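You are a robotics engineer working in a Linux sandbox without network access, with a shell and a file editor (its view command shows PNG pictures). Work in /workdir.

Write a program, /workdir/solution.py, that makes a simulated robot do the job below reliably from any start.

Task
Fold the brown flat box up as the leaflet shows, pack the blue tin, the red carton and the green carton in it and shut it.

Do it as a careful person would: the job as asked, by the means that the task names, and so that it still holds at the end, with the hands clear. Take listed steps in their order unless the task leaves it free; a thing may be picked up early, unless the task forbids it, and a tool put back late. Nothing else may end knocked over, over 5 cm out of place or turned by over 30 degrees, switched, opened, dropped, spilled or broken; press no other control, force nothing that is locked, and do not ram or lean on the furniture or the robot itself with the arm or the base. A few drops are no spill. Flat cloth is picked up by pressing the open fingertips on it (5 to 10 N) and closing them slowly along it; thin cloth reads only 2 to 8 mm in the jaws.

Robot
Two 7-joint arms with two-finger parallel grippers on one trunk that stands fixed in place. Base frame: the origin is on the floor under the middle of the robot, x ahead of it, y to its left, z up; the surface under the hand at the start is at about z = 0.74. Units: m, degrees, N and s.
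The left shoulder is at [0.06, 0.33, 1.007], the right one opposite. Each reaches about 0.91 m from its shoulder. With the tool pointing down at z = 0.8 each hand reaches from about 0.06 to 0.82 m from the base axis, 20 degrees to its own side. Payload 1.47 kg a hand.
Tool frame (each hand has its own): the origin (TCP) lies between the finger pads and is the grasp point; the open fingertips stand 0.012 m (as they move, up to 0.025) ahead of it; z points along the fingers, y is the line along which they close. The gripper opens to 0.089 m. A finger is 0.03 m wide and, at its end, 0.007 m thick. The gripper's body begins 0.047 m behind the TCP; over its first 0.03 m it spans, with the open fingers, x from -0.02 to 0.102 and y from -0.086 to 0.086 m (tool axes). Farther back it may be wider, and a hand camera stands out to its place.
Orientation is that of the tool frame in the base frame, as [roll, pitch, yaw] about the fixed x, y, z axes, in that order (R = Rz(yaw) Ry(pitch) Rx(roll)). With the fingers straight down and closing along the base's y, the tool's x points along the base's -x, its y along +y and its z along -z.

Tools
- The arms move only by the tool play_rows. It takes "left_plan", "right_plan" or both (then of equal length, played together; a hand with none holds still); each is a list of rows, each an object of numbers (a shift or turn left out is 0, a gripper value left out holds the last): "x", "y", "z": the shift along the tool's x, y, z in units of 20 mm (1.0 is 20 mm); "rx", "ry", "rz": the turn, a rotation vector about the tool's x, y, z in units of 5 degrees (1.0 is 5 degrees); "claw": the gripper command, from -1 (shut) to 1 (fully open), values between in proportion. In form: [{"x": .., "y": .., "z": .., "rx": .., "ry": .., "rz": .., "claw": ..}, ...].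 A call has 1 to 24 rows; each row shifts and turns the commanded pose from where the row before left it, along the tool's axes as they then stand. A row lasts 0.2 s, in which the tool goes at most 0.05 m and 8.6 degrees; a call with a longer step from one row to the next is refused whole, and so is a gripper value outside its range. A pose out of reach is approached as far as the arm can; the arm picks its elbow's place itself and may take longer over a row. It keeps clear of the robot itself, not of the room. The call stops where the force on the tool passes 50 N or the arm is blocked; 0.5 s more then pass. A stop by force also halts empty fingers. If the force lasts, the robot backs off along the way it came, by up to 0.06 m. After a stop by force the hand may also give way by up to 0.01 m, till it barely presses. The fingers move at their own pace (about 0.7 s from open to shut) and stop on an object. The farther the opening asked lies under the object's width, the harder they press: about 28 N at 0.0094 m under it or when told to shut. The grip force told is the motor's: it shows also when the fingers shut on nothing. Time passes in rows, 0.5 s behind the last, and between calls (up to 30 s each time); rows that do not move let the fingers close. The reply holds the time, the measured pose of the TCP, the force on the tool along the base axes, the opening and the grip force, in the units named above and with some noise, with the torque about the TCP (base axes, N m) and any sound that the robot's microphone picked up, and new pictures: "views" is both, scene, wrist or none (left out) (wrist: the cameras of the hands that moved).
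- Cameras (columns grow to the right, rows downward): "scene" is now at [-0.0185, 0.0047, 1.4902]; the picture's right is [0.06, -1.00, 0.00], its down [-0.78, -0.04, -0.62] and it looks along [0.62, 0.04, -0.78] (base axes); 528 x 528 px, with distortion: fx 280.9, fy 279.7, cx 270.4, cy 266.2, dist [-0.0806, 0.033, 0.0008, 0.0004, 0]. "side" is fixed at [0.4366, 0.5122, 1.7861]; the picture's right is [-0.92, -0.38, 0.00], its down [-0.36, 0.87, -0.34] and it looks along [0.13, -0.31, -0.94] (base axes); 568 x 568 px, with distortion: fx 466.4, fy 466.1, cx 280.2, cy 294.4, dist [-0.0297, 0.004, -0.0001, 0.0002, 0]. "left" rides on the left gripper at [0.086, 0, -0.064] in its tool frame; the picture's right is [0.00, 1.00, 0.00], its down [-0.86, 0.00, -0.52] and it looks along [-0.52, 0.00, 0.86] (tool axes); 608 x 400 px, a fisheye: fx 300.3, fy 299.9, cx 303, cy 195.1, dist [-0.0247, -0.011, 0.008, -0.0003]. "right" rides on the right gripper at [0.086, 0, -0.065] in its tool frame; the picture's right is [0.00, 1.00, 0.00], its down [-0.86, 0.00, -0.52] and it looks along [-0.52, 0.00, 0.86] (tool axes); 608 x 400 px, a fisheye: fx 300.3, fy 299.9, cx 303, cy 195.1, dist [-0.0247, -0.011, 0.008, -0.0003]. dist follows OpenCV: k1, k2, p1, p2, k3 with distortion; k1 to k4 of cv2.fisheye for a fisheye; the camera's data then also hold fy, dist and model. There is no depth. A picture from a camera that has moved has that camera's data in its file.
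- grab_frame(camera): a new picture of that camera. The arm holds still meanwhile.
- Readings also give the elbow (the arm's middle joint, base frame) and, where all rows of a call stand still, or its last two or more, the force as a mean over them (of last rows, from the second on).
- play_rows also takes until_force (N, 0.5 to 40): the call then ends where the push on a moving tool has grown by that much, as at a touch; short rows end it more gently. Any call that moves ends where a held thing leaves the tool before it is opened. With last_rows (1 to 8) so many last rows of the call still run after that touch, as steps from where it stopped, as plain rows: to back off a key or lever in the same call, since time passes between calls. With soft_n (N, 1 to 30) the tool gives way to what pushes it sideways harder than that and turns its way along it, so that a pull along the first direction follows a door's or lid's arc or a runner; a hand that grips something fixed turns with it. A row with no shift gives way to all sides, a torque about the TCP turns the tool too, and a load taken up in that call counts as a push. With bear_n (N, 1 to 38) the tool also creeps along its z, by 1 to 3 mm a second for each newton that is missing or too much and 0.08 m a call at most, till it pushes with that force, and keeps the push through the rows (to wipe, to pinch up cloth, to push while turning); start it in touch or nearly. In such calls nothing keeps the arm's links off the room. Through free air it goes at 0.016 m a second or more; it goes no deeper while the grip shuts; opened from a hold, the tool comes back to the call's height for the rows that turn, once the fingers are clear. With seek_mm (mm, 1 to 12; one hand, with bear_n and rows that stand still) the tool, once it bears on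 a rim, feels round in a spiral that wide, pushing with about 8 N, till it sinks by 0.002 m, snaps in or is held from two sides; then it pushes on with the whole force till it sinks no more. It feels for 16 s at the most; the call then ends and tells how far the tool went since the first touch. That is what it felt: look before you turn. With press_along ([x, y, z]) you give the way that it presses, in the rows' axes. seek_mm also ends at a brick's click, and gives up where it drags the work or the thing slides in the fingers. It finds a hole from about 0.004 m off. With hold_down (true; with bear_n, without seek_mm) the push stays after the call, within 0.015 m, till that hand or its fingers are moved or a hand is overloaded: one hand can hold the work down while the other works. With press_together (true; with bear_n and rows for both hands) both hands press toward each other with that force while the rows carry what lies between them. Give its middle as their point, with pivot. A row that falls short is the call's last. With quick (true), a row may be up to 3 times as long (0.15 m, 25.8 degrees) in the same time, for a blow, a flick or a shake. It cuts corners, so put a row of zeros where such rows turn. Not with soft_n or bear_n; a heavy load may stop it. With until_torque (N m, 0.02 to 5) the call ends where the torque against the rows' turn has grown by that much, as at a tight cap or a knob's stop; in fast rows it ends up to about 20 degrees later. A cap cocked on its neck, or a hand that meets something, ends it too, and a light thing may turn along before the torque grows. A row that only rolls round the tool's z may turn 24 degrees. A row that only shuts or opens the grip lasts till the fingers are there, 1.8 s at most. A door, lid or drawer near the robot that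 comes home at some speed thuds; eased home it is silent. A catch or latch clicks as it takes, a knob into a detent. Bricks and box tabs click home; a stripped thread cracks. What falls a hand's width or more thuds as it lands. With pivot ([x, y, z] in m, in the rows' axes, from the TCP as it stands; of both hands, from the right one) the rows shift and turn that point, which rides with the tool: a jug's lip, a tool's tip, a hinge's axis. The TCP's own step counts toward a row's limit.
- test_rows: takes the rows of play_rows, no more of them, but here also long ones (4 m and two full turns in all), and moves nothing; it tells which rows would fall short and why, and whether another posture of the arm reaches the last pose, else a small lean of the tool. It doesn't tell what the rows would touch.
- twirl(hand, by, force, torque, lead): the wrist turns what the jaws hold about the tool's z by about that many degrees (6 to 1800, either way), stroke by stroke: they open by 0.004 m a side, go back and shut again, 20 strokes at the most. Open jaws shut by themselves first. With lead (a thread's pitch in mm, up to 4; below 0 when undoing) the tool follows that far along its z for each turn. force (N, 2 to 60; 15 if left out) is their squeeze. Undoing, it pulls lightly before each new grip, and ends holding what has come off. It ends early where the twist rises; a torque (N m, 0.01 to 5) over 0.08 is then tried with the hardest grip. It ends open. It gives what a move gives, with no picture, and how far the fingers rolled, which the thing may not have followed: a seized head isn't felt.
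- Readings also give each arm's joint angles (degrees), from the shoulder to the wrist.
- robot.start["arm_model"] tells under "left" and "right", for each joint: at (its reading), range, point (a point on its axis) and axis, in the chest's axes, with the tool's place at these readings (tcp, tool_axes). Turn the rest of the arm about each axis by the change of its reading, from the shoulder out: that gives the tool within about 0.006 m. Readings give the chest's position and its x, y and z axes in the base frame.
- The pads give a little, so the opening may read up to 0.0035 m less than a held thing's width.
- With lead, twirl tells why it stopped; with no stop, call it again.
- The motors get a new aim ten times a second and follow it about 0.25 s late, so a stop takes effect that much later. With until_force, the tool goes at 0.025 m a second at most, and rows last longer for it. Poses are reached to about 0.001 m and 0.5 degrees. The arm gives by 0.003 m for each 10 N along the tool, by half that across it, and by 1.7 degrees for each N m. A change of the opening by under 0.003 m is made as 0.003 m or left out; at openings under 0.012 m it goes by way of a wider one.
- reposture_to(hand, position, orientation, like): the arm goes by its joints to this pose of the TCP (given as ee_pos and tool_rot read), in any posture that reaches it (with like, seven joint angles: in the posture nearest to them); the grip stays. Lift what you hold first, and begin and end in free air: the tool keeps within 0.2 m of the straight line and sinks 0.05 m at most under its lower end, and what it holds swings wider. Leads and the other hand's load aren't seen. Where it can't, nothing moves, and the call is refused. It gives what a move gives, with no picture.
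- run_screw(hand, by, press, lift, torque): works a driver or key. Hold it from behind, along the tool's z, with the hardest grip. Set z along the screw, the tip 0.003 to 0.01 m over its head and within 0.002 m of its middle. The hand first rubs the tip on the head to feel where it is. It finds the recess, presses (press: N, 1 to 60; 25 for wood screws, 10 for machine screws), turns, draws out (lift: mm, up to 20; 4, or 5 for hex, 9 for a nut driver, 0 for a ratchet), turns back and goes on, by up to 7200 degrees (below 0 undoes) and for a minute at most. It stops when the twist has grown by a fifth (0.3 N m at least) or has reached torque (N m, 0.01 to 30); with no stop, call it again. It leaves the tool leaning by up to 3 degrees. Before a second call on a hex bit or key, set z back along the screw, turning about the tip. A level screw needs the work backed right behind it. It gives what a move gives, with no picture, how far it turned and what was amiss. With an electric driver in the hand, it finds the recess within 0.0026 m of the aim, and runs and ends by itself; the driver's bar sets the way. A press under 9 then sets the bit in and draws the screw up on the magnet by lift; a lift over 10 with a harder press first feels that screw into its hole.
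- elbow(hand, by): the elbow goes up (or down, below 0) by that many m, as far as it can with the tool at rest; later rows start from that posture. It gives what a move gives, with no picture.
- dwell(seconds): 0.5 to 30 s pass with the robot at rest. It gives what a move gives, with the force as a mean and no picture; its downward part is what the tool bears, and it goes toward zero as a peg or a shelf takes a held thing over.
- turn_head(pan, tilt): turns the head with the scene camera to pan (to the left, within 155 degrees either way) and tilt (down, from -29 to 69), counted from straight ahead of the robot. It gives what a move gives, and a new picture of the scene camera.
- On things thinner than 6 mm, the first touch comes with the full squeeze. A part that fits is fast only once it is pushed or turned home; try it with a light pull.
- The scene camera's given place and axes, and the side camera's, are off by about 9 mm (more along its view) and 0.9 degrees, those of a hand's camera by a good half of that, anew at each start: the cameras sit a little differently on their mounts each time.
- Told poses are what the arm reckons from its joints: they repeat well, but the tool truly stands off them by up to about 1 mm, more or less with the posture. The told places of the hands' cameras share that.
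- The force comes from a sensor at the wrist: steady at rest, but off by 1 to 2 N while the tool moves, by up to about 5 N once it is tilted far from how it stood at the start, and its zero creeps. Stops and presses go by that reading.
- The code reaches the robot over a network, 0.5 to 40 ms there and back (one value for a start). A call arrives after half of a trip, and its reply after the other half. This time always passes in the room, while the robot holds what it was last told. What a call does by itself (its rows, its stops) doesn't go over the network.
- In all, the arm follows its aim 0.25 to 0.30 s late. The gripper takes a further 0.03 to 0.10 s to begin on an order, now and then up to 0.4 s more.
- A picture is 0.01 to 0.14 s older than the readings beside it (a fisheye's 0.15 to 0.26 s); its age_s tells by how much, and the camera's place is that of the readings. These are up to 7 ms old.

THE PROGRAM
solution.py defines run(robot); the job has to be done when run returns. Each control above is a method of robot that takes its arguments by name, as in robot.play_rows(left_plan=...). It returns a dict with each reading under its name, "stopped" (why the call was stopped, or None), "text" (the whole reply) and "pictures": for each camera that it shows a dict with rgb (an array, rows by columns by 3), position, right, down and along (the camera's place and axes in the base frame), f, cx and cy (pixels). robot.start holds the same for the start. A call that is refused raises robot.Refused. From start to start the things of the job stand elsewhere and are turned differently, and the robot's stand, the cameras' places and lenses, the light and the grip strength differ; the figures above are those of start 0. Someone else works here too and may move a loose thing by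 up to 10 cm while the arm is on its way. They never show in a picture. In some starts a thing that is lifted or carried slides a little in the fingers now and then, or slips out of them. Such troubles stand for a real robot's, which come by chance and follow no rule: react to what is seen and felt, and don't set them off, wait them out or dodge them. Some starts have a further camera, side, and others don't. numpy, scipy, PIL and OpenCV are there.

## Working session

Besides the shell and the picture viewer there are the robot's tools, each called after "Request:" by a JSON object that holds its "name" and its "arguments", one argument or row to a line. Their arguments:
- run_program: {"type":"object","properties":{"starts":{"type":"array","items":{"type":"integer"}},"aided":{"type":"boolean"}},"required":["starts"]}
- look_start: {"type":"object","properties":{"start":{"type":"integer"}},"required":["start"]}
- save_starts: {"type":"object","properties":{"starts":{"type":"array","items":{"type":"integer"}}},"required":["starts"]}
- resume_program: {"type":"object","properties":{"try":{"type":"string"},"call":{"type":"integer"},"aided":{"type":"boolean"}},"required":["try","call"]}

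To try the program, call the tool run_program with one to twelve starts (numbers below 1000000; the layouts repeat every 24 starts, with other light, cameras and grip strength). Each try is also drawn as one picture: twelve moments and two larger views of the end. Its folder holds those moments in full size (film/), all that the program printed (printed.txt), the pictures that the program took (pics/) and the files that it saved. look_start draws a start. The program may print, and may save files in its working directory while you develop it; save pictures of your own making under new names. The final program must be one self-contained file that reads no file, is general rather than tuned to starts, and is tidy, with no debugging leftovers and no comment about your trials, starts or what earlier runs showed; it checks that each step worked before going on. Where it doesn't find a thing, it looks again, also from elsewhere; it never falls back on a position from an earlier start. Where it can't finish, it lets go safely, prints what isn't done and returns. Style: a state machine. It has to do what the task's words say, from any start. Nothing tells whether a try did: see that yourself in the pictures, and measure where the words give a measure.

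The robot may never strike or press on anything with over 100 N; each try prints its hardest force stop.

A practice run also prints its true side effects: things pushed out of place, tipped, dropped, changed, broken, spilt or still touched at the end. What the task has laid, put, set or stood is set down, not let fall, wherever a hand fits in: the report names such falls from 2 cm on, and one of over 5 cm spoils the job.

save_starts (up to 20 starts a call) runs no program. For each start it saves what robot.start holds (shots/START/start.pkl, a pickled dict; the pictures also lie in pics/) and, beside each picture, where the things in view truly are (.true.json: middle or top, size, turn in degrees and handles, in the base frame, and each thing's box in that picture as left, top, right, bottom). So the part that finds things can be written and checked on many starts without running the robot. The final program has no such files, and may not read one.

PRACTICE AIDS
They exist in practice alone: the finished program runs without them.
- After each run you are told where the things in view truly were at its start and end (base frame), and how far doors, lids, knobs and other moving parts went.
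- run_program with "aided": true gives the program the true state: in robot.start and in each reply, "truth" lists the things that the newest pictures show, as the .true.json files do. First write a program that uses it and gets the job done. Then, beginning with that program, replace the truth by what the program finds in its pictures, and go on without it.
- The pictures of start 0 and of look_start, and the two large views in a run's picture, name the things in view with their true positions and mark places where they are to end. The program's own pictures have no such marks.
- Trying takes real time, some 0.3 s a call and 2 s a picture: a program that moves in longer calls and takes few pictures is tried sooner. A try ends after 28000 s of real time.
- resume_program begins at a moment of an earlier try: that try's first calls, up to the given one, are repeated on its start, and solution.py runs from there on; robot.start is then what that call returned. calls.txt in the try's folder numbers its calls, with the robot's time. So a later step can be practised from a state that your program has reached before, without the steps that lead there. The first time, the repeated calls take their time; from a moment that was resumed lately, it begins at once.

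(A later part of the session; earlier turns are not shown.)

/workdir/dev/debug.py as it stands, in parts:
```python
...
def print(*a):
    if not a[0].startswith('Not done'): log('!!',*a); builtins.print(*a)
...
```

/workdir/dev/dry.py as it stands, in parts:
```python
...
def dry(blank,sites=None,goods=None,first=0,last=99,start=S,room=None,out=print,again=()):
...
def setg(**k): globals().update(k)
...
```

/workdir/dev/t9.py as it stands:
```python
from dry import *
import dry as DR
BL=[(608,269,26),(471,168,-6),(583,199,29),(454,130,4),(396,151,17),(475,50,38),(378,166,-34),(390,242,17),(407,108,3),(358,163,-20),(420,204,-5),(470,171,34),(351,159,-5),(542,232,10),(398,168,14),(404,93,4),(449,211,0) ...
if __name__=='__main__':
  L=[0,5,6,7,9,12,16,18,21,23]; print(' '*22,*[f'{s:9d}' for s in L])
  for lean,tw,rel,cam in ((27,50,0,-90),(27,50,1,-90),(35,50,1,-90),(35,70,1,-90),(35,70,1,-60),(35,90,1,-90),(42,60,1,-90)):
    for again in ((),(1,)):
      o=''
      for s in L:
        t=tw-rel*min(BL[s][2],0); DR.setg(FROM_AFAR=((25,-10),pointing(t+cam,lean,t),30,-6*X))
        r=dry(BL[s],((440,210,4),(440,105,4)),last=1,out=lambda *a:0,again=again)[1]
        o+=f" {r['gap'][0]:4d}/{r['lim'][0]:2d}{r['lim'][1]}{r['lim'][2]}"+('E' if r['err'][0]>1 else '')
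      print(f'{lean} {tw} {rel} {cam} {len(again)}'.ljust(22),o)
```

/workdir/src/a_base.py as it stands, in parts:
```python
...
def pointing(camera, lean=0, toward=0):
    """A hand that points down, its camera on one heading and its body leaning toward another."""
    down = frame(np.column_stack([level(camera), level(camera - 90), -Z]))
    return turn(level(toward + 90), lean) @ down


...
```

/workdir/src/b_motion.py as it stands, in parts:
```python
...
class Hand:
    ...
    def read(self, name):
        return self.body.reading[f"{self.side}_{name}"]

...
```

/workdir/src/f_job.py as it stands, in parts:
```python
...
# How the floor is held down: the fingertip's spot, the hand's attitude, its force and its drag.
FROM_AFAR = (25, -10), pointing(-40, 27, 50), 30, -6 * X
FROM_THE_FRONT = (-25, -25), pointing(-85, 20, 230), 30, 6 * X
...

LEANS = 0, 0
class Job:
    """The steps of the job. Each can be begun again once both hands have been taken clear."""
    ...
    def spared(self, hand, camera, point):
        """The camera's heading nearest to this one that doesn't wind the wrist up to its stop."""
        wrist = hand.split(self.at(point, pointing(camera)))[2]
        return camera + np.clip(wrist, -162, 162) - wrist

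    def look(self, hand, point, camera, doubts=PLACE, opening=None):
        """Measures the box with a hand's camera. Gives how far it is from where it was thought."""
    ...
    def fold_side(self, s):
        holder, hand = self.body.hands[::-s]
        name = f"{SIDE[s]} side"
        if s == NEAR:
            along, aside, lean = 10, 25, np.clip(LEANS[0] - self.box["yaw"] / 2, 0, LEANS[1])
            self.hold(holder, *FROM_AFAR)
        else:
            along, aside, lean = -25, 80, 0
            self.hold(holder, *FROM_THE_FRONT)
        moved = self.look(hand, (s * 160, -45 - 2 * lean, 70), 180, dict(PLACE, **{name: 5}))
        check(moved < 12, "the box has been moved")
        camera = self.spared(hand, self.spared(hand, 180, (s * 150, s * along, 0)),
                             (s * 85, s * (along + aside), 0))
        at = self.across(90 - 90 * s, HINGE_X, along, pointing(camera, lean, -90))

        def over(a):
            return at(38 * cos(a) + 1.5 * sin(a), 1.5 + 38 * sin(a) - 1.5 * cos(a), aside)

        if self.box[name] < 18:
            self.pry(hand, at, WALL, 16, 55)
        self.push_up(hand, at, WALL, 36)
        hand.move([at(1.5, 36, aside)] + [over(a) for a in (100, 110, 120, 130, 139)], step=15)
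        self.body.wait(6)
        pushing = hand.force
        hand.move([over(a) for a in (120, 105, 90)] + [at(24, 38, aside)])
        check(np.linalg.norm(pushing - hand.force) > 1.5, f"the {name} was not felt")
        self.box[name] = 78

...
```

```bash
cd /workdir; python3 - <<'E'
def sub(f,a,b,n=1):
    s=open(f).read(); assert s.count(a)>=1,(f,a); open(f,'w').write(s.replace(a,b) if n==0 else s.replace(a,b,n))
sub('src/f_job.py','''self.look(hand, (s * 160, -45 - 2 * lean, 70), 180, dict''','''self.look(hand, (s * 160, -30 - 2 * lean, 70), 180 + LEANS[2] * lean, dict''')
sub('src/f_job.py','''self.spared(hand, 180, (s * 150''','''self.spared(hand, 180 + LEANS[2] * lean, (s * 150''')
sub('src/f_job.py','''np.clip(LEANS[0] - self.box["yaw"] / 2, 0, LEANS[1])''','''np.clip(LEANS[0] - self.box["yaw"] / 2, 0, LEANS[1])''')
sub('src/f_job.py','''along, aside, lean = 10, 25,''','''along, aside, lean = LEANS[3], 35 - LEANS[3],''')
E
cat > dev/t10.py <<'E'
from t9 import *
L=[6,9,12,16,18,21,23]; print(' '*28,*[f'{s:17d}' for s in L])
for lean,tw,cam,LE in ((35,40,-90,(0,15,0,10)),(35,40,-90,(0,15,1,10)),(35,40,-90,(0,15,1,30)),(35,40,-90,(0,10,0,35)),(35,40,-90,(0,0,0,35)),(40,45,-90,(0,15,1,30))):
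    o=''
    for s in L:
        DR.setg(FROM_AFAR=((25,-LE[3]),pointing(tw+cam,lean,tw),30,-6*X),LEANS=LE)
        r=dry(BL[s],((440,210,4),(440,105,4)),last=1,out=lambda *a:0,again=(1,))[1]
        o+=f" {str(r['gap']).replace(' ','')}{r['lim'][0]:2d}{r['lim'][1]}{r['lim'][2]}".rjust(18)+('E' if r['err'][0]>1 else '')
    print(f'{lean} {tw} {cam} {LE}'.ljust(28),o)
E
cd dev && time python3 t10.py; cd ..; python3 -c "
import cv2,numpy as np,glob
a=[cv2.resize(cv2.imread(f),(568,568)) for f in ('shots/6/pics/000_side.png','shots/6/pics/000_scene.png')]
cv2.imwrite('v/a.png',np.hstack(a))"
```

```text
                                             6                 9                12                16                18                21                23
35 40 -90 (0, 15, 0, 10)        (8,22,6,13)40r4  (24,22,6,13)37r4  (77,22,6,13)35r4 (63,14,11,15)42r4  (24,20,11,8)44r4  (40,20,11,8)43r4   (85,1,1,16)35r4
35 40 -90 (0, 15, 1, 10)       (11,22,6,13)40r4  (35,22,6,13)37r4  (80,22,6,13)35r4 (63,14,11,15)42r4  (24,20,11,8)44r4  (40,20,11,8)43r4   (87,1,1,16)35r4
35 40 -90 (0, 15, 1, 30)       (15,22,6,13)40r4  (51,22,6,13)37r4 (80,13,11,16)35r4 (57,14,11,16)42r4  (25,20,11,8)44r4  (39,20,11,8)43r4   (84,1,1,16)35r4
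35 40 -90 (0, 10, 0, 35)        (8,22,6,13)40r4  (43,22,6,13)37r4 (77,13,11,16)35r4 (54,14,11,16)42r4  (25,17,11,8)44r4  (39,20,11,8)43r4   (81,1,1,16)35r4
35 40 -90 (0, 0, 0, 35)         (8,22,6,13)41r4  (30,22,6,13)38r4 (69,13,11,16)36r4 (54,14,11,16)42r4 (18,14,11,16)45r4  (31,20,11,8)43r4 (65,14,11,16)36r4
40 45 -90 (0, 15, 1, 30)       (15,20,11,8)40r4  (51,20,11,8)37r4   (84,1,1,16)35r4 (69,14,11,16)42r4  (15,17,11,8)44r4  (34,20,11,8)43r4   (86,1,1,16)35r4
real	0m26.671s
user	0m24.768s
sys	0m0.134s
```

View /workdir/v/a.png

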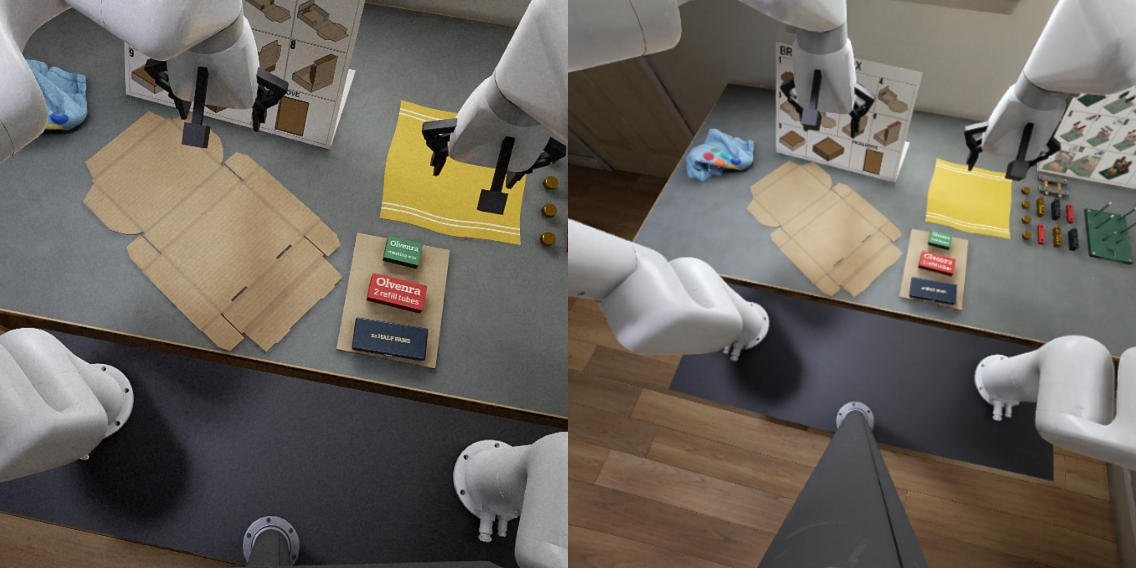

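```bash
cd /workdir; python3 - <<'E'
def sub(f,a,b,n=1):
    s=open(f).read(); assert s.count(a)>=1,(f,a); open(f,'w').write(s.replace(a,b) if n==0 else s.replace(a,b,n))
sub('src/f_job.py','LEANS = 0, 0\n','')
sub('src/f_job.py','(s * 160, -30 - 2 * lean, 70), 180 + LEANS[2] * lean','(s * 160, -30 - 3 * lean, 65), 180 + lean')
sub('src/f_job.py','180 + LEANS[2] * lean','180 + lean')
sub('src/f_job.py','LEANS[3], 35 - LEANS[3], np.clip(LEANS[0] - self.box["yaw"] / 2, 0, LEANS[1])','20, 15, np.clip(-self.box["yaw"] / 2, 0, 15)')
sub('src/f_job.py','FROM_AFAR = (25, -10), pointing(-40, 27, 50)','FROM_AFAR = (25, -20), pointing(-50, 34, 40)')
sub('src/f_job.py','''            along, aside, lean = 20, 15,''','''            # The more the near side faces the left arm, the more the right hand leans away.
            along, aside, lean = 20, 15,''')
E
cd dev; python3 - <<'E'
from t9 import *
for s in (5,6,9,16,18,21):
  for ag in ((),(1,)):
    r=dry(BL[s],((440,210,4),(440,105,4)),last=3,out=lambda *a:0,again=ag); print(s,[(r[i]['gap'],r[i]['lim']) for i in (1,2,3)])
E
cd ..; ./B tries=3
```

```text
5 [((76, 2, 2, 15), (13, 'r', 7, 7)), ((115, 1, 8, 2), (14, 'r', 7, 3)), ((13, 6, 5, 16), (19, 'l', 7, 17))]
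5 [((76, 2, 2, 16), (12, 'r', 7, 16)), ((115, 1, 8, 2), (13, 'r', 7, 3)), ((13, 6, 5, 16), (16, 'l', 7, 17))]
6 [((13, 22, 6, 12), (48, 'l', 4, 1)), ((45, 21, 6, 3), (50, 'l', 4, 2)), ((13, 6, 5, 16), (14, 'l', 7, 17))]
6 [((13, 22, 6, 13), (39, 'r', 4, 7)), ((45, 21, 6, 3), (50, 'l', 4, 2)), ((13, 6, 5, 16), (15, 'l', 7, 17))]
9 [((43, 22, 6, 12), (48, 'l', 4, 1)), ((55, 21, 6, 3), (50, 'l', 4, 2)), ((13, 6, 5, 16), (14, 'l', 7, 18))]
9 [((43, 22, 6, 13), (36, 'r', 4, 7)), ((55, 21, 6, 3), (50, 'l', 4, 2)), ((13, 6, 5, 16), (15, 'l', 7, 17))]
16 [((60, 14, 11, 15), (57, 'l', 4, 1)), ((88, 14, 11, 1), (50, 'l', 4, 2)), ((13, 6, 5, 16), (14, 'l', 7, 18))]
16 [((60, 14, 11, 16), (42, 'r', 4, 7)), ((88, 14, 11, 1), (50, 'l', 4, 2)), ((13, 6, 5, 16), (14, 'l', 7, 17))]
18 [((32, 20, 11, 7), (58, 'r', 4, 7)), ((76, 20, 11, 1), (50, 'l', 4, 2)), ((13, 6, 5, 16), (15, 'l', 7, 17))]
18 [((31, 20, 11, 8), (43, 'r', 4, 7)), ((75, 20, 11, 1), (50, 'l', 4, 2)), ((13, 6, 5, 16), (14, 'l', 7, 17))]
21 [((48, 20, 11, 7), (56, 'l', 4, 1)), ((92, 20, 11, 1), (50, 'l', 4, 2)), ((13, 6, 5, 16), (14, 'l', 7, 17))]
21 [((48, 20, 11, 8), (42, 'r', 4, 7)), ((92, 20, 11, 1), (50, 'l', 4, 2)), ((13, 6, 5, 16), (14, 'l', 7, 17))]
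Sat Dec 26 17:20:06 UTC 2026
```

Request:
{"name": "run_program", "arguments": {
  "starts": [16,17,0,18],
  "aided": true
}}

```text
start 16: the program ran to its end; ended at 584 s after 314 calls; force stops 2, the hardest at 50 N; side effects: none; picture: runs/040_start16/film.png
truly, at the start (base frame, m): brown flat box middle [0.449, 0.211, 0.741], turned 0.0 degrees; blue tin middle [0.43, -0.228, 0.755], turned -11.0 degrees; brown flat box inside top [0.449, 0.213, 0.743], turned 0.0 degrees; red carton middle [0.449, -0.146, 0.756], turned -16.0 degrees; green carton middle [0.467, -0.07, 0.755], turned -16.0 degrees; goods board middle [0.448, -0.152, 0.743], turned -13.0 degrees; brown flat box left side middle [0.323, 0.211, 0.741], turned to 0.0 degrees (shut 90.0, open 0.0); brown flat box front wall middle [0.449, 0.105, 0.741], turned to -0.0 degrees (shut 90.0, open 0.0); brown flat box back wall middle [0.449, 0.317, 0.741], turned to -0.0 degrees (shut 90.0, open 0.0); brown flat box wall top middle [0.449, 0.078, 0.741], turned to -0.0 degrees (shut 90.0, open 0.0); brown flat box left front ear middle [0.323, 0.104, 0.741], turned to -0.0 degrees (shut 90.0, open 0.0); brown flat box left back ear middle [0.324, 0.316, 0.741], turned to 0.0 degrees (shut 90.0, open 0.0); brown flat box inner wall middle [0.449, 0.051, 0.741], turned to 0.0 degrees (shut 90.0, open 0.0); brown flat box right side middle [0.575, 0.211, 0.741], turned to 0.0 degrees (shut 90.0, open 0.0); brown flat box right front ear middle [0.574, 0.103, 0.741], turned to -0.0 degrees (shut 90.0, open 0.0); brown flat box right back ear middle [0.574, 0.316, 0.741], turned to 0.0 degrees (shut 90.0, open 0.0)
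truly, at the end (base frame, m): brown flat box middle [0.439, 0.163, 0.741], turned 1.0 degrees; blue tin middle [0.43, -0.228, 0.755], turned -11.0 degrees; brown flat box inside top [0.439, 0.165, 0.743], turned 1.0 degrees; red carton middle [0.449, -0.146, 0.756], turned -16.0 degrees; green carton middle [0.467, -0.07, 0.755], turned -16.0 degrees; brown flat box wall top middle [0.441, 0.085, 0.79], turned to 75.9 degrees (shut 90.0, open 0.0); brown flat box lid flap middle [0.437, 0.318, 0.923], turned to -1.1 degrees (shut 90.0, open 0.0); brown flat box inner wall middle [0.441, 0.089, 0.768], turned to 103.0 degrees (shut 90.0, open 0.0); brown flat box front wall middle [0.441, 0.082, 0.766], turned to 89.6 degrees (shut 90.0, open 0.0); brown flat box right front ear middle [0.513, 0.086, 0.766], turned to 89.6 degrees (shut 90.0, open 0.0); brown flat box left front ear middle [0.368, 0.084, 0.766], turned to 89.6 degrees (shut 90.0, open 0.0); brown flat box right side middle [0.541, 0.165, 0.766], turned to 89.0 degrees (shut 90.0, open 0.0); brown flat box left side middle [0.337, 0.162, 0.766], turned to 88.7 degrees (shut 90.0, open 0.0); brown flat box lid middle [0.437, 0.303, 0.828], turned to 68.1 degrees (shut 90.0, open 0.0); brown flat box left back ear middle [0.363, 0.24, 0.766], turned to 91.1 degrees (shut 90.0, open 0.0); brown flat box right back ear middle [0.513, 0.244, 0.766], turned to 88.2 degrees (shut 90.0, open 0.0)
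truly, parts that move: brown flat box left side turns from 90 (shut) to 0 (open) degrees: 0 at the start, 0 to 134.6 on the way, 88.7 at the end; brown flat box front wall turns from 90 (shut) to 0 (open) degrees: -0 at the start, -0 to 90.6 on the way, 89.6 at the end; brown flat box back wall turns from 90 (shut) to 0 (open) degrees: -0 at the start, -1.4 to 24.9 on the way, 13.3 at the end; brown flat box wall top turns from 90 (shut) to 0 (open) degrees: -0 at the start, -1.4 to 82.1 on the way, 75.9 at the end; brown flat box left front ear turns from 90 (shut) to 0 (open) degrees: -0 at the start, -0.8 to 144.2 on the way, 89.6 at the end; brown flat box left back ear turns from 90 (shut) to 0 (open) degrees: 0 at the start, -0.8 to 158.8 on the way, 91.1 at the end; brown flat box inner wall turns from 90 (shut) to 0 (open) degrees: 0 at the start, -1 to 123.7 on the way, 103 at the end; brown flat box right side turns from 90 (shut) to 0 (open) degrees: 0 at the start, 0 to 134.2 on the way, 89 at the end
Trouble in 'raise the front wall': the panel's edge slipped off the finger
Trouble in 'roll the front wall over': stopped in row 4 (right hand): the held thing left the tool; the commanded pose is now the measured one
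Trouble in 'raise the back wall': stopped in row 16 (left hand): the force on the tool passed its limit at 50 N (the readings are from after the stop); the commanded pose is now the measured one
Trouble in 'raise the back wall': stopped in row 16 (left hand): the force on the tool passed its limit at 50 N (the readings are from after the stop); the commanded pose is now the measured one
Trouble in 'raise the back wall': the box is not seen where it was

start 17: the program ran to its end; ended at 336 s after 167 calls; force stops 0; side effects: none; picture: runs/040_start17/film.png
truly, at the start (base frame, m): brown flat box middle [0.425, 0.197, 0.741], turned 0.0 degrees; blue tin middle [0.257, -0.141, 0.755], turned -79.0 degrees; brown flat box inside top [0.425, 0.199, 0.743], turned 0.0 degrees; red carton middle [0.34, -0.128, 0.756], turned -84.0 degrees; green carton middle [0.417, -0.115, 0.755], turned -84.0 degrees; brown flat box back wall middle [0.424, 0.303, 0.741], turned to -0.0 degrees (shut 90.0, open 0.0); brown flat box left side middle [0.299, 0.197, 0.741], turned to 0.0 degrees (shut 90.0, open 0.0); brown flat box front wall middle [0.425, 0.091, 0.741], turned to -0.0 degrees (shut 90.0, open 0.0); goods board middle [0.334, -0.128, 0.743], turned -81.0 degrees; brown flat box right side middle [0.551, 0.198, 0.741], turned to 0.0 degrees (shut 90.0, open 0.0); brown flat box wall top middle [0.426, 0.064, 0.741], turned to -0.0 degrees (shut 90.0, open 0.0); brown flat box left back ear middle [0.299, 0.302, 0.741], turned to 0.0 degrees (shut 90.0, open 0.0); brown flat box left front ear middle [0.3, 0.089, 0.741], turned to -0.0 degrees (shut 90.0, open 0.0); brown flat box right back ear middle [0.55, 0.303, 0.741], turned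 to 0.0 degrees (shut 90.0, open 0.0); box leaflet middle [0.691, 0.187, 0.873], turned -99.0 degrees; brown flat box inner wall middle [0.426, 0.037, 0.741], turned to -0.0 degrees (shut 90.0, open 0.0)
truly, at the end (base frame, m): brown flat box middle [0.359, 0.286, 0.741], turned 9.0 degrees; blue tin middle [0.257, -0.141, 0.755], turned -79.0 degrees; brown flat box inside top [0.359, 0.288, 0.743], turned 9.0 degrees; red carton middle [0.34, -0.128, 0.756], turned -84.0 degrees; green carton middle [0.417, -0.115, 0.755], turned -84.0 degrees; brown flat box left back ear middle [0.266, 0.35, 0.772], turned to 91.3 degrees (shut 90.0, open 0.0); brown flat box right back ear middle [0.427, 0.376, 0.771], turned to 90.2 degrees (shut 90.0, open 0.0); brown flat box left side middle [0.252, 0.269, 0.765], turned to 73.1 degrees (shut 90.0, open 0.0); brown flat box left front ear middle [0.293, 0.193, 0.773], turned to 82.8 degrees (shut 90.0, open 0.0); brown flat box back wall middle [0.343, 0.391, 0.742], turned to 0.1 degrees (shut 90.0, open 0.0); brown flat box right side middle [0.466, 0.303, 0.765], turned to 75.7 degrees (shut 90.0, open 0.0); brown flat box right front ear middle [0.451, 0.217, 0.772], turned to 81.0 degrees (shut 90.0, open 0.0); brown flat box lid middle [0.327, 0.49, 0.742], turned to -0.1 degrees (shut 90.0, open 0.0); brown flat box front wall middle [0.376, 0.182, 0.742], turned to 0.0 degrees (shut 90.0, open 0.0); thumb nut middle [0.495, -0.392, 0.748], turned 90.0 degrees; brown flat box left lid wing middle [0.212, 0.475, 0.742], turned to 0.0 degrees (shut 90.0, open 0.0)
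truly, parts that move: brown flat box back wall turns from 90 (shut) to 0 (open) degrees: -0 at the start, -0 to 0.2 on the way, 0.1 at the end; brown flat box left side turns from 90 (shut) to 0 (open) degrees: 0 at the start, 0 to 134.5 on the way, 73.1 at the end; brown flat box front wall turns from 90 (shut) to 0 (open) degrees: -0 at the start, -0 to 0.2 on the way, 0 at the end; brown flat box right side turns from 90 (shut) to 0 (open) degrees: 0 at the start, 0 to 134.8 on the way, 75.7 at the end; brown flat box wall top turns from 90 (shut) to 0 (open) degrees: -0 at the start, -0 to -0 on the way, -0 at the end; brown flat box left back ear turns from 90 (shut) to 0 (open) degrees: 0 at the start, -0.6 to 156.7 on the way, 91.3 at the end; brown flat box left front ear turns from 90 (shut) to 0 (open) degrees: -0 at the start, -0.6 to 142 on the way, 82.8 at the end; brown flat box right back ear turns from 90 (shut) to 0 (open) degrees: 0 at the start, -1.2 to 152.3 on the way, 90.2 at the end
Trouble in 'fold the far back ear': the far back ear was not felt
Trouble in 'fold the near front ear': the near front ear was not felt
Trouble in 'fold the near front ear': the near front ear was not felt
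Trouble in 'fold the near front ear': the left hand fell short of a pose

start 0: the program ran to its end; ended at 990 s after 525 calls; force stops 0; side effects: none; picture: runs/040_start0/film.png
truly, at the start (base frame, m): brown flat box middle [0.608, 0.269, 0.741], turned 26.0 degrees; blue tin middle [0.591, -0.067, 0.755], turned 179.0 degrees; brown flat box inside top [0.607, 0.271, 0.743], turned 26.0 degrees; red carton middle [0.587, -0.15, 0.756], turned 174.0 degrees; green carton middle [0.583, -0.228, 0.755], turned 174.0 degrees; brown flat box left back ear middle [0.449, 0.309, 0.741], turned to 0.0 degrees (shut 90.0, open 0.0); goods board middle [0.587, -0.144, 0.743], turned 177.0 degrees; brown flat box left side middle [0.495, 0.214, 0.741], turned to 0.0 degrees (shut 90.0, open 0.0); brown flat box left lid wing middle [0.412, 0.407, 0.741], turned to 0.0 degrees (shut 90.0, open 0.0); brown flat box back wall middle [0.561, 0.364, 0.741], turned to -0.0 degrees (shut 90.0, open 0.0); brown flat box lid middle [0.517, 0.455, 0.741], turned to -0.0 degrees (shut 90.0, open 0.0); brown flat box left front ear middle [0.542, 0.118, 0.741], turned to -0.0 degrees (shut 90.0, open 0.0); brown flat box lid flap middle [0.475, 0.541, 0.741], turned to 0.0 degrees (shut 90.0, open 0.0); brown flat box front wall middle [0.654, 0.174, 0.741], turned to -0.0 degrees (shut 90.0, open 0.0); brown flat box right back ear middle [0.674, 0.419, 0.741], turned to 0.0 degrees (shut 90.0, open 0.0); brown flat box wall top middle [0.666, 0.149, 0.741], turned to -0.0 degrees (shut 90.0, open 0.0)
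truly, at the end (base frame, m): brown flat box middle [0.547, 0.081, 0.741], turned -2.0 degrees; blue tin middle [0.591, -0.067, 0.755], turned 179.0 degrees; brown flat box inside top [0.547, 0.083, 0.743], turned -2.0 degrees; red carton middle [0.587, -0.15, 0.756], turned 174.0 degrees; green carton middle [0.583, -0.228, 0.755], turned 174.0 degrees; brown flat box left lid wing middle [0.456, 0.284, 0.789], turned to 89.2 degrees (shut 90.0, open 0.0); brown flat box lid flap middle [0.556, 0.357, 0.812], turned to 71.3 degrees (shut 90.0, open 0.0); brown flat box lid middle [0.553, 0.283, 0.771], turned to 7.7 degrees (shut 90.0, open 0.0); brown flat box left back ear middle [0.471, 0.162, 0.769], turned to 89.4 degrees (shut 90.0, open 0.0)
truly, parts that move: brown flat box left back ear turns from 90 (shut) to 0 (open) degrees: 0 at the start, -0.7 to 155.4 on the way, 89.4 at the end; brown flat box left side turns from 90 (shut) to 0 (open) degrees: 0 at the start, 0 to 134.6 on the way, 81 at the end; brown flat box left lid wing turns from 90 (shut) to 0 (open) degrees: 0 at the start, -0.3 to 152.5 on the way, 89.2 at the end; brown flat box back wall turns from 90 (shut) to 0 (open) degrees: -0 at the start, -1.2 to 83.7 on the way, 8.9 at the end; brown flat box lid turns from 90 (shut) to 0 (open) degrees: -0 at the start, -0.3 to 39.2 on the way, 7.7 at the end; brown flat box left front ear turns from 90 (shut) to 0 (open) degrees: -0 at the start, -0.8 to 136.8 on the way, 77 at the end; brown flat box lid flap turns from 90 (shut) to 0 (open) degrees: 0 at the start, -3 to 124 on the way, 71.3 at the end; brown flat box front wall turns from 90 (shut) to 0 (open) degrees: -0 at the start, -0 to 92.5 on the way, 38.2 at the end
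Trouble in 'raise the front wall': the box is not seen where it was
Trouble in 'raise the front wall': the box is not seen where it was
Trouble in 'raise the back wall': the panel's edge slipped off the finger
Trouble in 'raise the back wall': the panel's edge slipped off the finger
Trouble in 'bend the far wing': the box is not seen where it was
Trouble in 'fold the far wing': the far wing stands at 73 degrees
Trouble in 'fold the near wing': the near wing stands at 45 degrees
Trouble in 'fold the near wing': the near wing stands at 45 degrees
Trouble in 'pack the blue tin': the fingers don't go down beside the blue tin
Trouble in 'pack the blue tin': the box is not found
Trouble in 'pack the blue tin': the box is not found

start 18: the program ran to its end; ended at 193 s after 113 calls; force stops 0; side effects: none; picture: runs/040_start18/film.png
truly, at the start (base frame, m): brown flat box middle [0.457, 0.169, 0.741], turned -37.0 degrees; blue tin middle [0.372, -0.126, 0.755], turned -91.0 degrees; brown flat box inside top [0.458, 0.17, 0.743], turned -37.0 degrees; red carton middle [0.456, -0.131, 0.756], turned -96.0 degrees; green carton middle [0.534, -0.136, 0.755], turned -96.0 degrees; goods board middle [0.45, -0.131, 0.743], turned -93.0 degrees; brown flat box left side middle [0.357, 0.245, 0.741], turned to 0.0 degrees (shut 90.0, open 0.0); brown flat box front wall middle [0.393, 0.085, 0.741], turned to -0.0 degrees (shut 90.0, open 0.0); brown flat box back wall middle [0.521, 0.253, 0.741], turned to -0.0 degrees (shut 90.0, open 0.0); brown flat box wall top middle [0.376, 0.063, 0.741], turned to -0.0 degrees (shut 90.0, open 0.0); brown flat box left front ear middle [0.292, 0.159, 0.741], turned to -0.0 degrees (shut 90.0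, open 0.0); brown flat box left back ear middle [0.42, 0.328, 0.741], turned to 0.0 degrees (shut 90.0, open 0.0); brown flat box inner wall middle [0.36, 0.041, 0.741], turned to 0.0 degrees (shut 90.0, open 0.0); brown flat box right side middle [0.557, 0.093, 0.741], turned to 0.0 degrees (shut 90.0, open 0.0); brown flat box right front ear middle [0.492, 0.007, 0.741], turned to -0.0 degrees (shut 90.0, open 0.0); brown flat box right back ear middle [0.62, 0.177, 0.741], turned to 0.0 degrees (shut 90.0, open 0.0)
truly, at the end (base frame, m): brown flat box middle [0.458, 0.173, 0.741], turned -37.0 degrees; blue tin middle [0.372, -0.126, 0.755], turned -91.0 degrees; brown flat box inside top [0.459, 0.174, 0.743], turned -37.0 degrees; red carton middle [0.456, -0.131, 0.756], turned -96.0 degrees; green carton middle [0.534, -0.136, 0.755], turned -96.0 degrees; brown flat box right side middle [0.558, 0.097, 0.742], turned to 0.1 degrees (shut 90.0, open 0.0); brown flat box back wall middle [0.522, 0.257, 0.741], turned to 0.0 degrees (shut 90.0, open 0.0); brown flat box front wall middle [0.394, 0.089, 0.742], turned to 0.0 degrees (shut 90.0, open 0.0); brown flat box right back ear middle [0.622, 0.181, 0.742], turned to 0.1 degrees (shut 90.0, open 0.0); brown flat box right front ear middle [0.493, 0.011, 0.742], turned to 0.0 degrees (shut 90.0, open 0.0); brown flat box wall top middle [0.377, 0.067, 0.742], turned to -0.0 degrees (shut 90.0, open 0.0); brown flat box left side middle [0.358, 0.249, 0.742], turned to 0.0 degrees (shut 90.0, open 0.0); brown flat box left front ear middle [0.293, 0.163, 0.742], turned to 0.0 degrees (shut 90.0, open 0.0); brown flat box inner wall middle [0.361, 0.045, 0.742], turned to -0.0 degrees (shut 90.0,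 open 0.0); brown flat box left back ear middle [0.422, 0.333, 0.742], turned to 0.1 degrees (shut 90.0, open 0.0); brown flat box lid middle [0.583, 0.337, 0.741], turned to -0.0 degrees (shut 90.0, open 0.0)
truly, parts that move: brown flat box left side turns from 90 (shut) to 0 (open) degrees: 0 at the start, 0 to 0 on the way, 0 at the end; brown flat box front wall turns from 90 (shut) to 0 (open) degrees: -0 at the start, -0 to -0 on the way, 0 at the end; brown flat box back wall turns from 90 (shut) to 0 (open) degrees: -0 at the start, -0 to 0.1 on the way, 0 at the end; brown flat box wall top turns from 90 (shut) to 0 (open) degrees: -0 at the start, -0 to -0 on the way, -0 at the end; brown flat box left front ear turns from 90 (shut) to 0 (open) degrees: -0 at the start, -0 to -0 on the way, 0 at the end; brown flat box left back ear turns from 90 (shut) to 0 (open) degrees: 0 at the start, 0 to 0.1 on the way, 0.1 at the end; brown flat box inner wall turns from 90 (shut) to 0 (open) degrees: 0 at the start, 0 to 0 on the way, -0 at the end; brown flat box right side turns from 90 (shut) to 0 (open) degrees: 0 at the start, 0 to 0.1 on the way, 0.1 at the end
Trouble in 'fold the near side': the panel's edge is not felt
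Trouble in 'fold the near side': the panel's edge is not felt
Trouble in 'fold the near side': the panel's edge is not felt
```

```bash
cd /workdir; ls; wc -l src/*.py; ls runs | tail -20; cat src/a_base.py src/b_motion.py
```

```text
B
L
dev
mont.py
pics
runs
shots
solution.py
src
start0
v
vis.py
   96 src/a_base.py
  196 src/b_motion.py
   90 src/c_box.py
  224 src/d_sight.py
   98 src/e_site.py
  549 src/f_job.py
   54 src/g_run.py
 1307 total
036_start4
036_start5
036_start6
036_start9
037_start0
037_start16
037_start17
037_start18
038_start0
038_start16
038_start17
038_start18
039_start0
039_start1
039_start16
039_start18
040_start0
040_start16
040_start17
040_start18
"""Folds a flat mailer box, packs three goods in it and shuts it.

Lengths are in mm, angles in degrees and forces in N. Poses are 4 x 4 matrices.
The box's own frame has its origin on the table under the middle of the floor
panel, y toward the lid and x toward the side that lies far from the robot.
"""
from contextlib import suppress
from itertools import product, zip_longest

import cv2
import numpy as np
from scipy.spatial.transform import Rotation

X, Y, Z = np.eye(3)


# ---------------------------------------------------------------- geometry

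def sin(angle):
    return np.sin(np.radians(angle))


def cos(angle):
    return np.cos(np.radians(angle))


def wrap(angle):
    return (angle + 180) % 360 - 180


def heading(vector):
    return np.degrees(np.arctan2(vector[1], vector[0]))


def level(angle):
    """The level unit vector with that heading."""
    return np.array([cos(angle), sin(angle), 0.0 * angle])


def frame(axes=np.eye(3), origin=(0, 0, 0)):
    pose = np.eye(4)
    pose[:3, :3], pose[:3, 3] = axes, origin
    return pose


def shift(*vector):
    return frame(origin=np.ravel(vector))


def turn(axis, angle, about=(0, 0, 0)):
    axes = Rotation.from_rotvec(np.radians(angle) * np.asarray(axis, float)).as_matrix()
    return frame(axes, about - axes @ about)


def carry(pose, points):
    return np.asarray(points, float) @ pose[:3, :3].T + pose[:3, 3]


def difference(start, end):
    """The shift and the rotation vector from one pose to another, in the first one's axes."""
    step = np.linalg.inv(start) @ end
    return step[:3, 3], np.degrees(Rotation.from_matrix(step[:3, :3]).as_rotvec())


def pointing(camera, lean=0, toward=0):
    """A hand that points down, its camera on one heading and its body leaning toward another."""
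    down = frame(np.column_stack([level(camera), level(camera - 90), -Z]))
    return turn(level(toward + 90), lean) @ down


def tip_ahead(opening):
    """How far the fingertips stand ahead of the TCP."""
    return np.sqrt(55 ** 2 - (opening / 2 - 9) ** 2) - 29.9


TIP = tip_ahead(0)
FINGER = 15           # half a finger's width
OPEN = 89
WRIST = 247           # from the TCP back to the wrist
WRIST_OFFSET = 76     # and from there across to the forearm's end


def place(point, attitude, spot=(0, 0, TIP)):
    """The pose with that attitude which brings a spot of the hand to a point."""
    axes = attitude[:3, :3]
    return frame(axes, np.asarray(point, float) - axes @ spot)


def foremost(attitude, direction):
    """The spot of the shut fingertips that meets first what lies in that direction."""
    across = np.clip(3 * np.asarray(direction) @ attitude[:3, :2], -1, 1)
    return (FINGER * across[0], 6.5 * across[1], TIP)


def aligned(x, z):
    return frame(np.column_stack([x, np.cross(z, x), z]))


# ------------------------------------------------------------------ motion

class Trouble(Exception):
    """A step did not go as it should."""


class LostHold(Trouble):
    """What was between the fingers has left them."""


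def check(fact, trouble):
    if not fact:
        raise Trouble(trouble)


class Hand:
    """One arm: its readings, the pose that it was last sent to, and its moves."""

    def __init__(self, body, side):
        self.body, self.side = body, side
        self.outward = 1 if side == "left" else -1
        chest = np.array(body.reading["chest position"])
        self.shoulder = 1000 * (chest + body.reading["arm_model"][side]["point"][0])
        self.aim = self.pose
        self.pressing = False

    def read(self, name):
        return self.body.reading[f"{self.side}_{name}"]

    @property
    def pose(self):
        axes = Rotation.from_euler("xyz", self.read("tool_rot"), degrees=True).as_matrix()
        return frame(axes, 1000 * np.array(self.read("ee_pos")))

    @property
    def force(self):
        return np.array(self.read("contact_force"))

    @property
    def opening(self):
        return 1000 * self.read("grip_width")

    @property
    def height(self):
        """How far the fingertips are above the table."""
        return carry(self.pose, (0, 0, tip_ahead(self.opening)))[2] - TABLE

    def rows(self, path, step=45, spin=8.4, openings=()):
        """Rows through the poses. The jaws set out for each opening as its pose is reached."""
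        rows, last = [], self.aim
        for goal, opening in zip_longest(path, openings):
            move, twist = difference(last, goal)
            count = int(np.ceil(max(np.linalg.norm(move) / step, np.linalg.norm(twist) / spin, 1)))
            back = Rotation.from_rotvec(-np.radians(twist) / count).as_matrix()
            for _ in range(count):
                values = np.r_[move / count / 20, twist / count / 5]
                rows.append(dict(zip(("x", "y", "z", "rx", "ry", "rz"), values.tolist())))
                move = back @ move
            if opening is not None:
                rows[-1]["claw"] = float(np.clip(2 * opening / OPEN - 1, -1, 1))
            last = goal
        return rows

    def arrive(self, goal):
        """Makes sure that the hand is at its goal, as far as it doesn't give way to a load."""
        move, twist = difference(self.pose, goal)
        slack = np.linalg.norm(self.force)
        there = np.linalg.norm(move) < 8 + slack and np.linalg.norm(twist) < 3 + slack / 5
        self.aim = goal if there else self.pose
        check(there, f"the {self.side} hand fell short of a pose")

    def move(self, path, step=45, spin=8.4, openings=()):
        """Goes through the poses, by at most a step and a spin a row."""
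        self.body.play({self: self.rows(path, step, spin, openings)})
        self.arrive(path[-1])

    def feel(self, goal, force, step=3):
        """Goes toward a goal till it meets a force. True if it did."""
        if self.body.play({self: self.rows([goal], step)}, until_force=force):
            return True
        self.arrive(goal)
        return False

    def grip(self, opening):
        self.move([self.aim], openings=[opening])

    def press(self, force, drag=(0, 0, 0)):
        """Bears down on what the hand touches, and goes on doing so while the other one works.

        The load bends the arm outward, so the hand draws back till it drags only as asked.
        """
        draw = -0.15 * force * level(self.bearing(self.pose))
        for _ in range(4):
            path = [shift(part * draw) @ self.aim for part in (0.25, 0.5, 0.75, 1)]
            self.body.play({self: self.rows(path)}, bear_n=force, hold_down=True,
                           press_along=(-Z @ self.pose[:3, :3]).tolist())
            draw = 0.4 * (self.force + drag) * (1, 1, 0)
            if np.linalg.norm(draw) < 1:
                break
        self.pressing = True

    def release(self):
        if self.pressing:
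            self.aim = self.pose
            self.body.play({self: self.rows([shift(0, 0, 35) @ self.aim], 12)})
            self.aim = self.pose

    def bearing(self, pose):
        """The heading of the wrist from the shoulder."""
        return heading(carry(pose, (0, 0, -WRIST)) - self.shoulder)

    def split(self, pose):
        """A pose's lean as a rotation vector, its camera's heading, and that from the arm's."""
        tilt = np.cross(-Z, pose[:3, 2])
        tilt *= np.arctan2(np.linalg.norm(tilt), -pose[2, 2]) / max(np.linalg.norm(tilt), 1e-9)
        camera = heading(Rotation.from_rotvec(-tilt).apply(pose[:3, 0]))
        return tilt, camera, wrap(camera - self.bearing(pose))

    def way(self, start, goal):
        """Poses from one to another that turn the wrist the way in which it doesn't wind up."""
        (tilt0, camera0, wrist0), (tilt1, camera1, wrist1) = self.split(start), self.split(goal)
        joint = self.read("joint angles")[6] * self.outward
        if abs(joint) > 100:
            wrist0 = joint + wrap(wrist0 - joint)
        roll = wrist1 - wrist0 + wrap(camera1 - camera0 - wrist1 + wrist0)
        count = int(np.ceil(max(np.linalg.norm(goal[:3, 3] - start[:3, 3]) / 42, 1,
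                                np.hypot(roll, np.degrees(np.linalg.norm(tilt1 - tilt0))) / 7.8)))
        path = []
        for part in np.arange(1, count + 1) / count:
            lean = Rotation.from_rotvec(tilt0 + part * (tilt1 - tilt0)).as_matrix()
            path.append(frame(lean @ pointing(camera0 + part * roll)[:3, :3],
                              start[:3, 3] + part * (goal[:3, 3] - start[:3, 3])))
        return path

    def travel(self, goal, height, opening=None):
        """Up to a height above the table, across, and down to the goal."""
        self.release()
        start, over = (shift(0, 0, max(0, TABLE + height - pose[2, 3])) @ pose
                       for pose in (self.aim, goal))
        self.move([start, *self.way(start, over), goal], openings=[None, opening])


class Body:
    """The robot: its two hands, its latest readings and what it has heard."""

    def __init__(self, robot):
        self.robot = robot
        self.reading = dict(robot.start)
        self.hands = self.left, self.right = Hand(self, "left"), Hand(self, "right")
        self.clicks = 0

    def call(self, name, **arguments):
        try:
            reply = getattr(self.robot, name)(**arguments)
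        except self.robot.Refused as refusal:
            raise Trouble(f"{name} was refused: {refusal}") from None
        self.reading.update(reply)
        self.clicks += sum(line.count("click") for line in reply["text"].splitlines()
                           if line.startswith("heard"))
        if reply["stopped"]:
            for hand in self.hands:
                hand.aim = hand.pose
        return reply

    def play(self, plans, **options):
        """Plays rows for one hand or both. True if the force that was waited for ended them."""
        count = max(map(len, plans.values()))
        for hand in plans:
            hand.pressing = False
        for first in range(0, count, 24):
            part = {f"{hand.side}_plan": (rows + [{}] * count)[first:min(first + 24, count)]
                    for hand, rows in plans.items()}
            stopped = self.call("play_rows", **part, **options)["stopped"]
            if stopped and "held thing" in stopped:
                raise LostHold(stopped)
            if stopped:
                check("as was asked" in stopped, stopped)
                return True
        return False

    def together(self, goals, opening=None):
        """Takes both hands through free air to their goals at once."""
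        self.play({hand: hand.rows(hand.way(hand.aim, goal), openings=[opening])
                   for hand, goal in goals.items()})
        for hand, goal in goals.items():
            hand.arrive(goal)

    def wait(self, seconds):
        self.call("dwell", seconds=seconds)

    def views(self, *cameras):
        self.wait(0.5)
        return [View(camera, self.call("grab_frame", camera=camera)["pictures"][camera])
                for camera in cameras]
```

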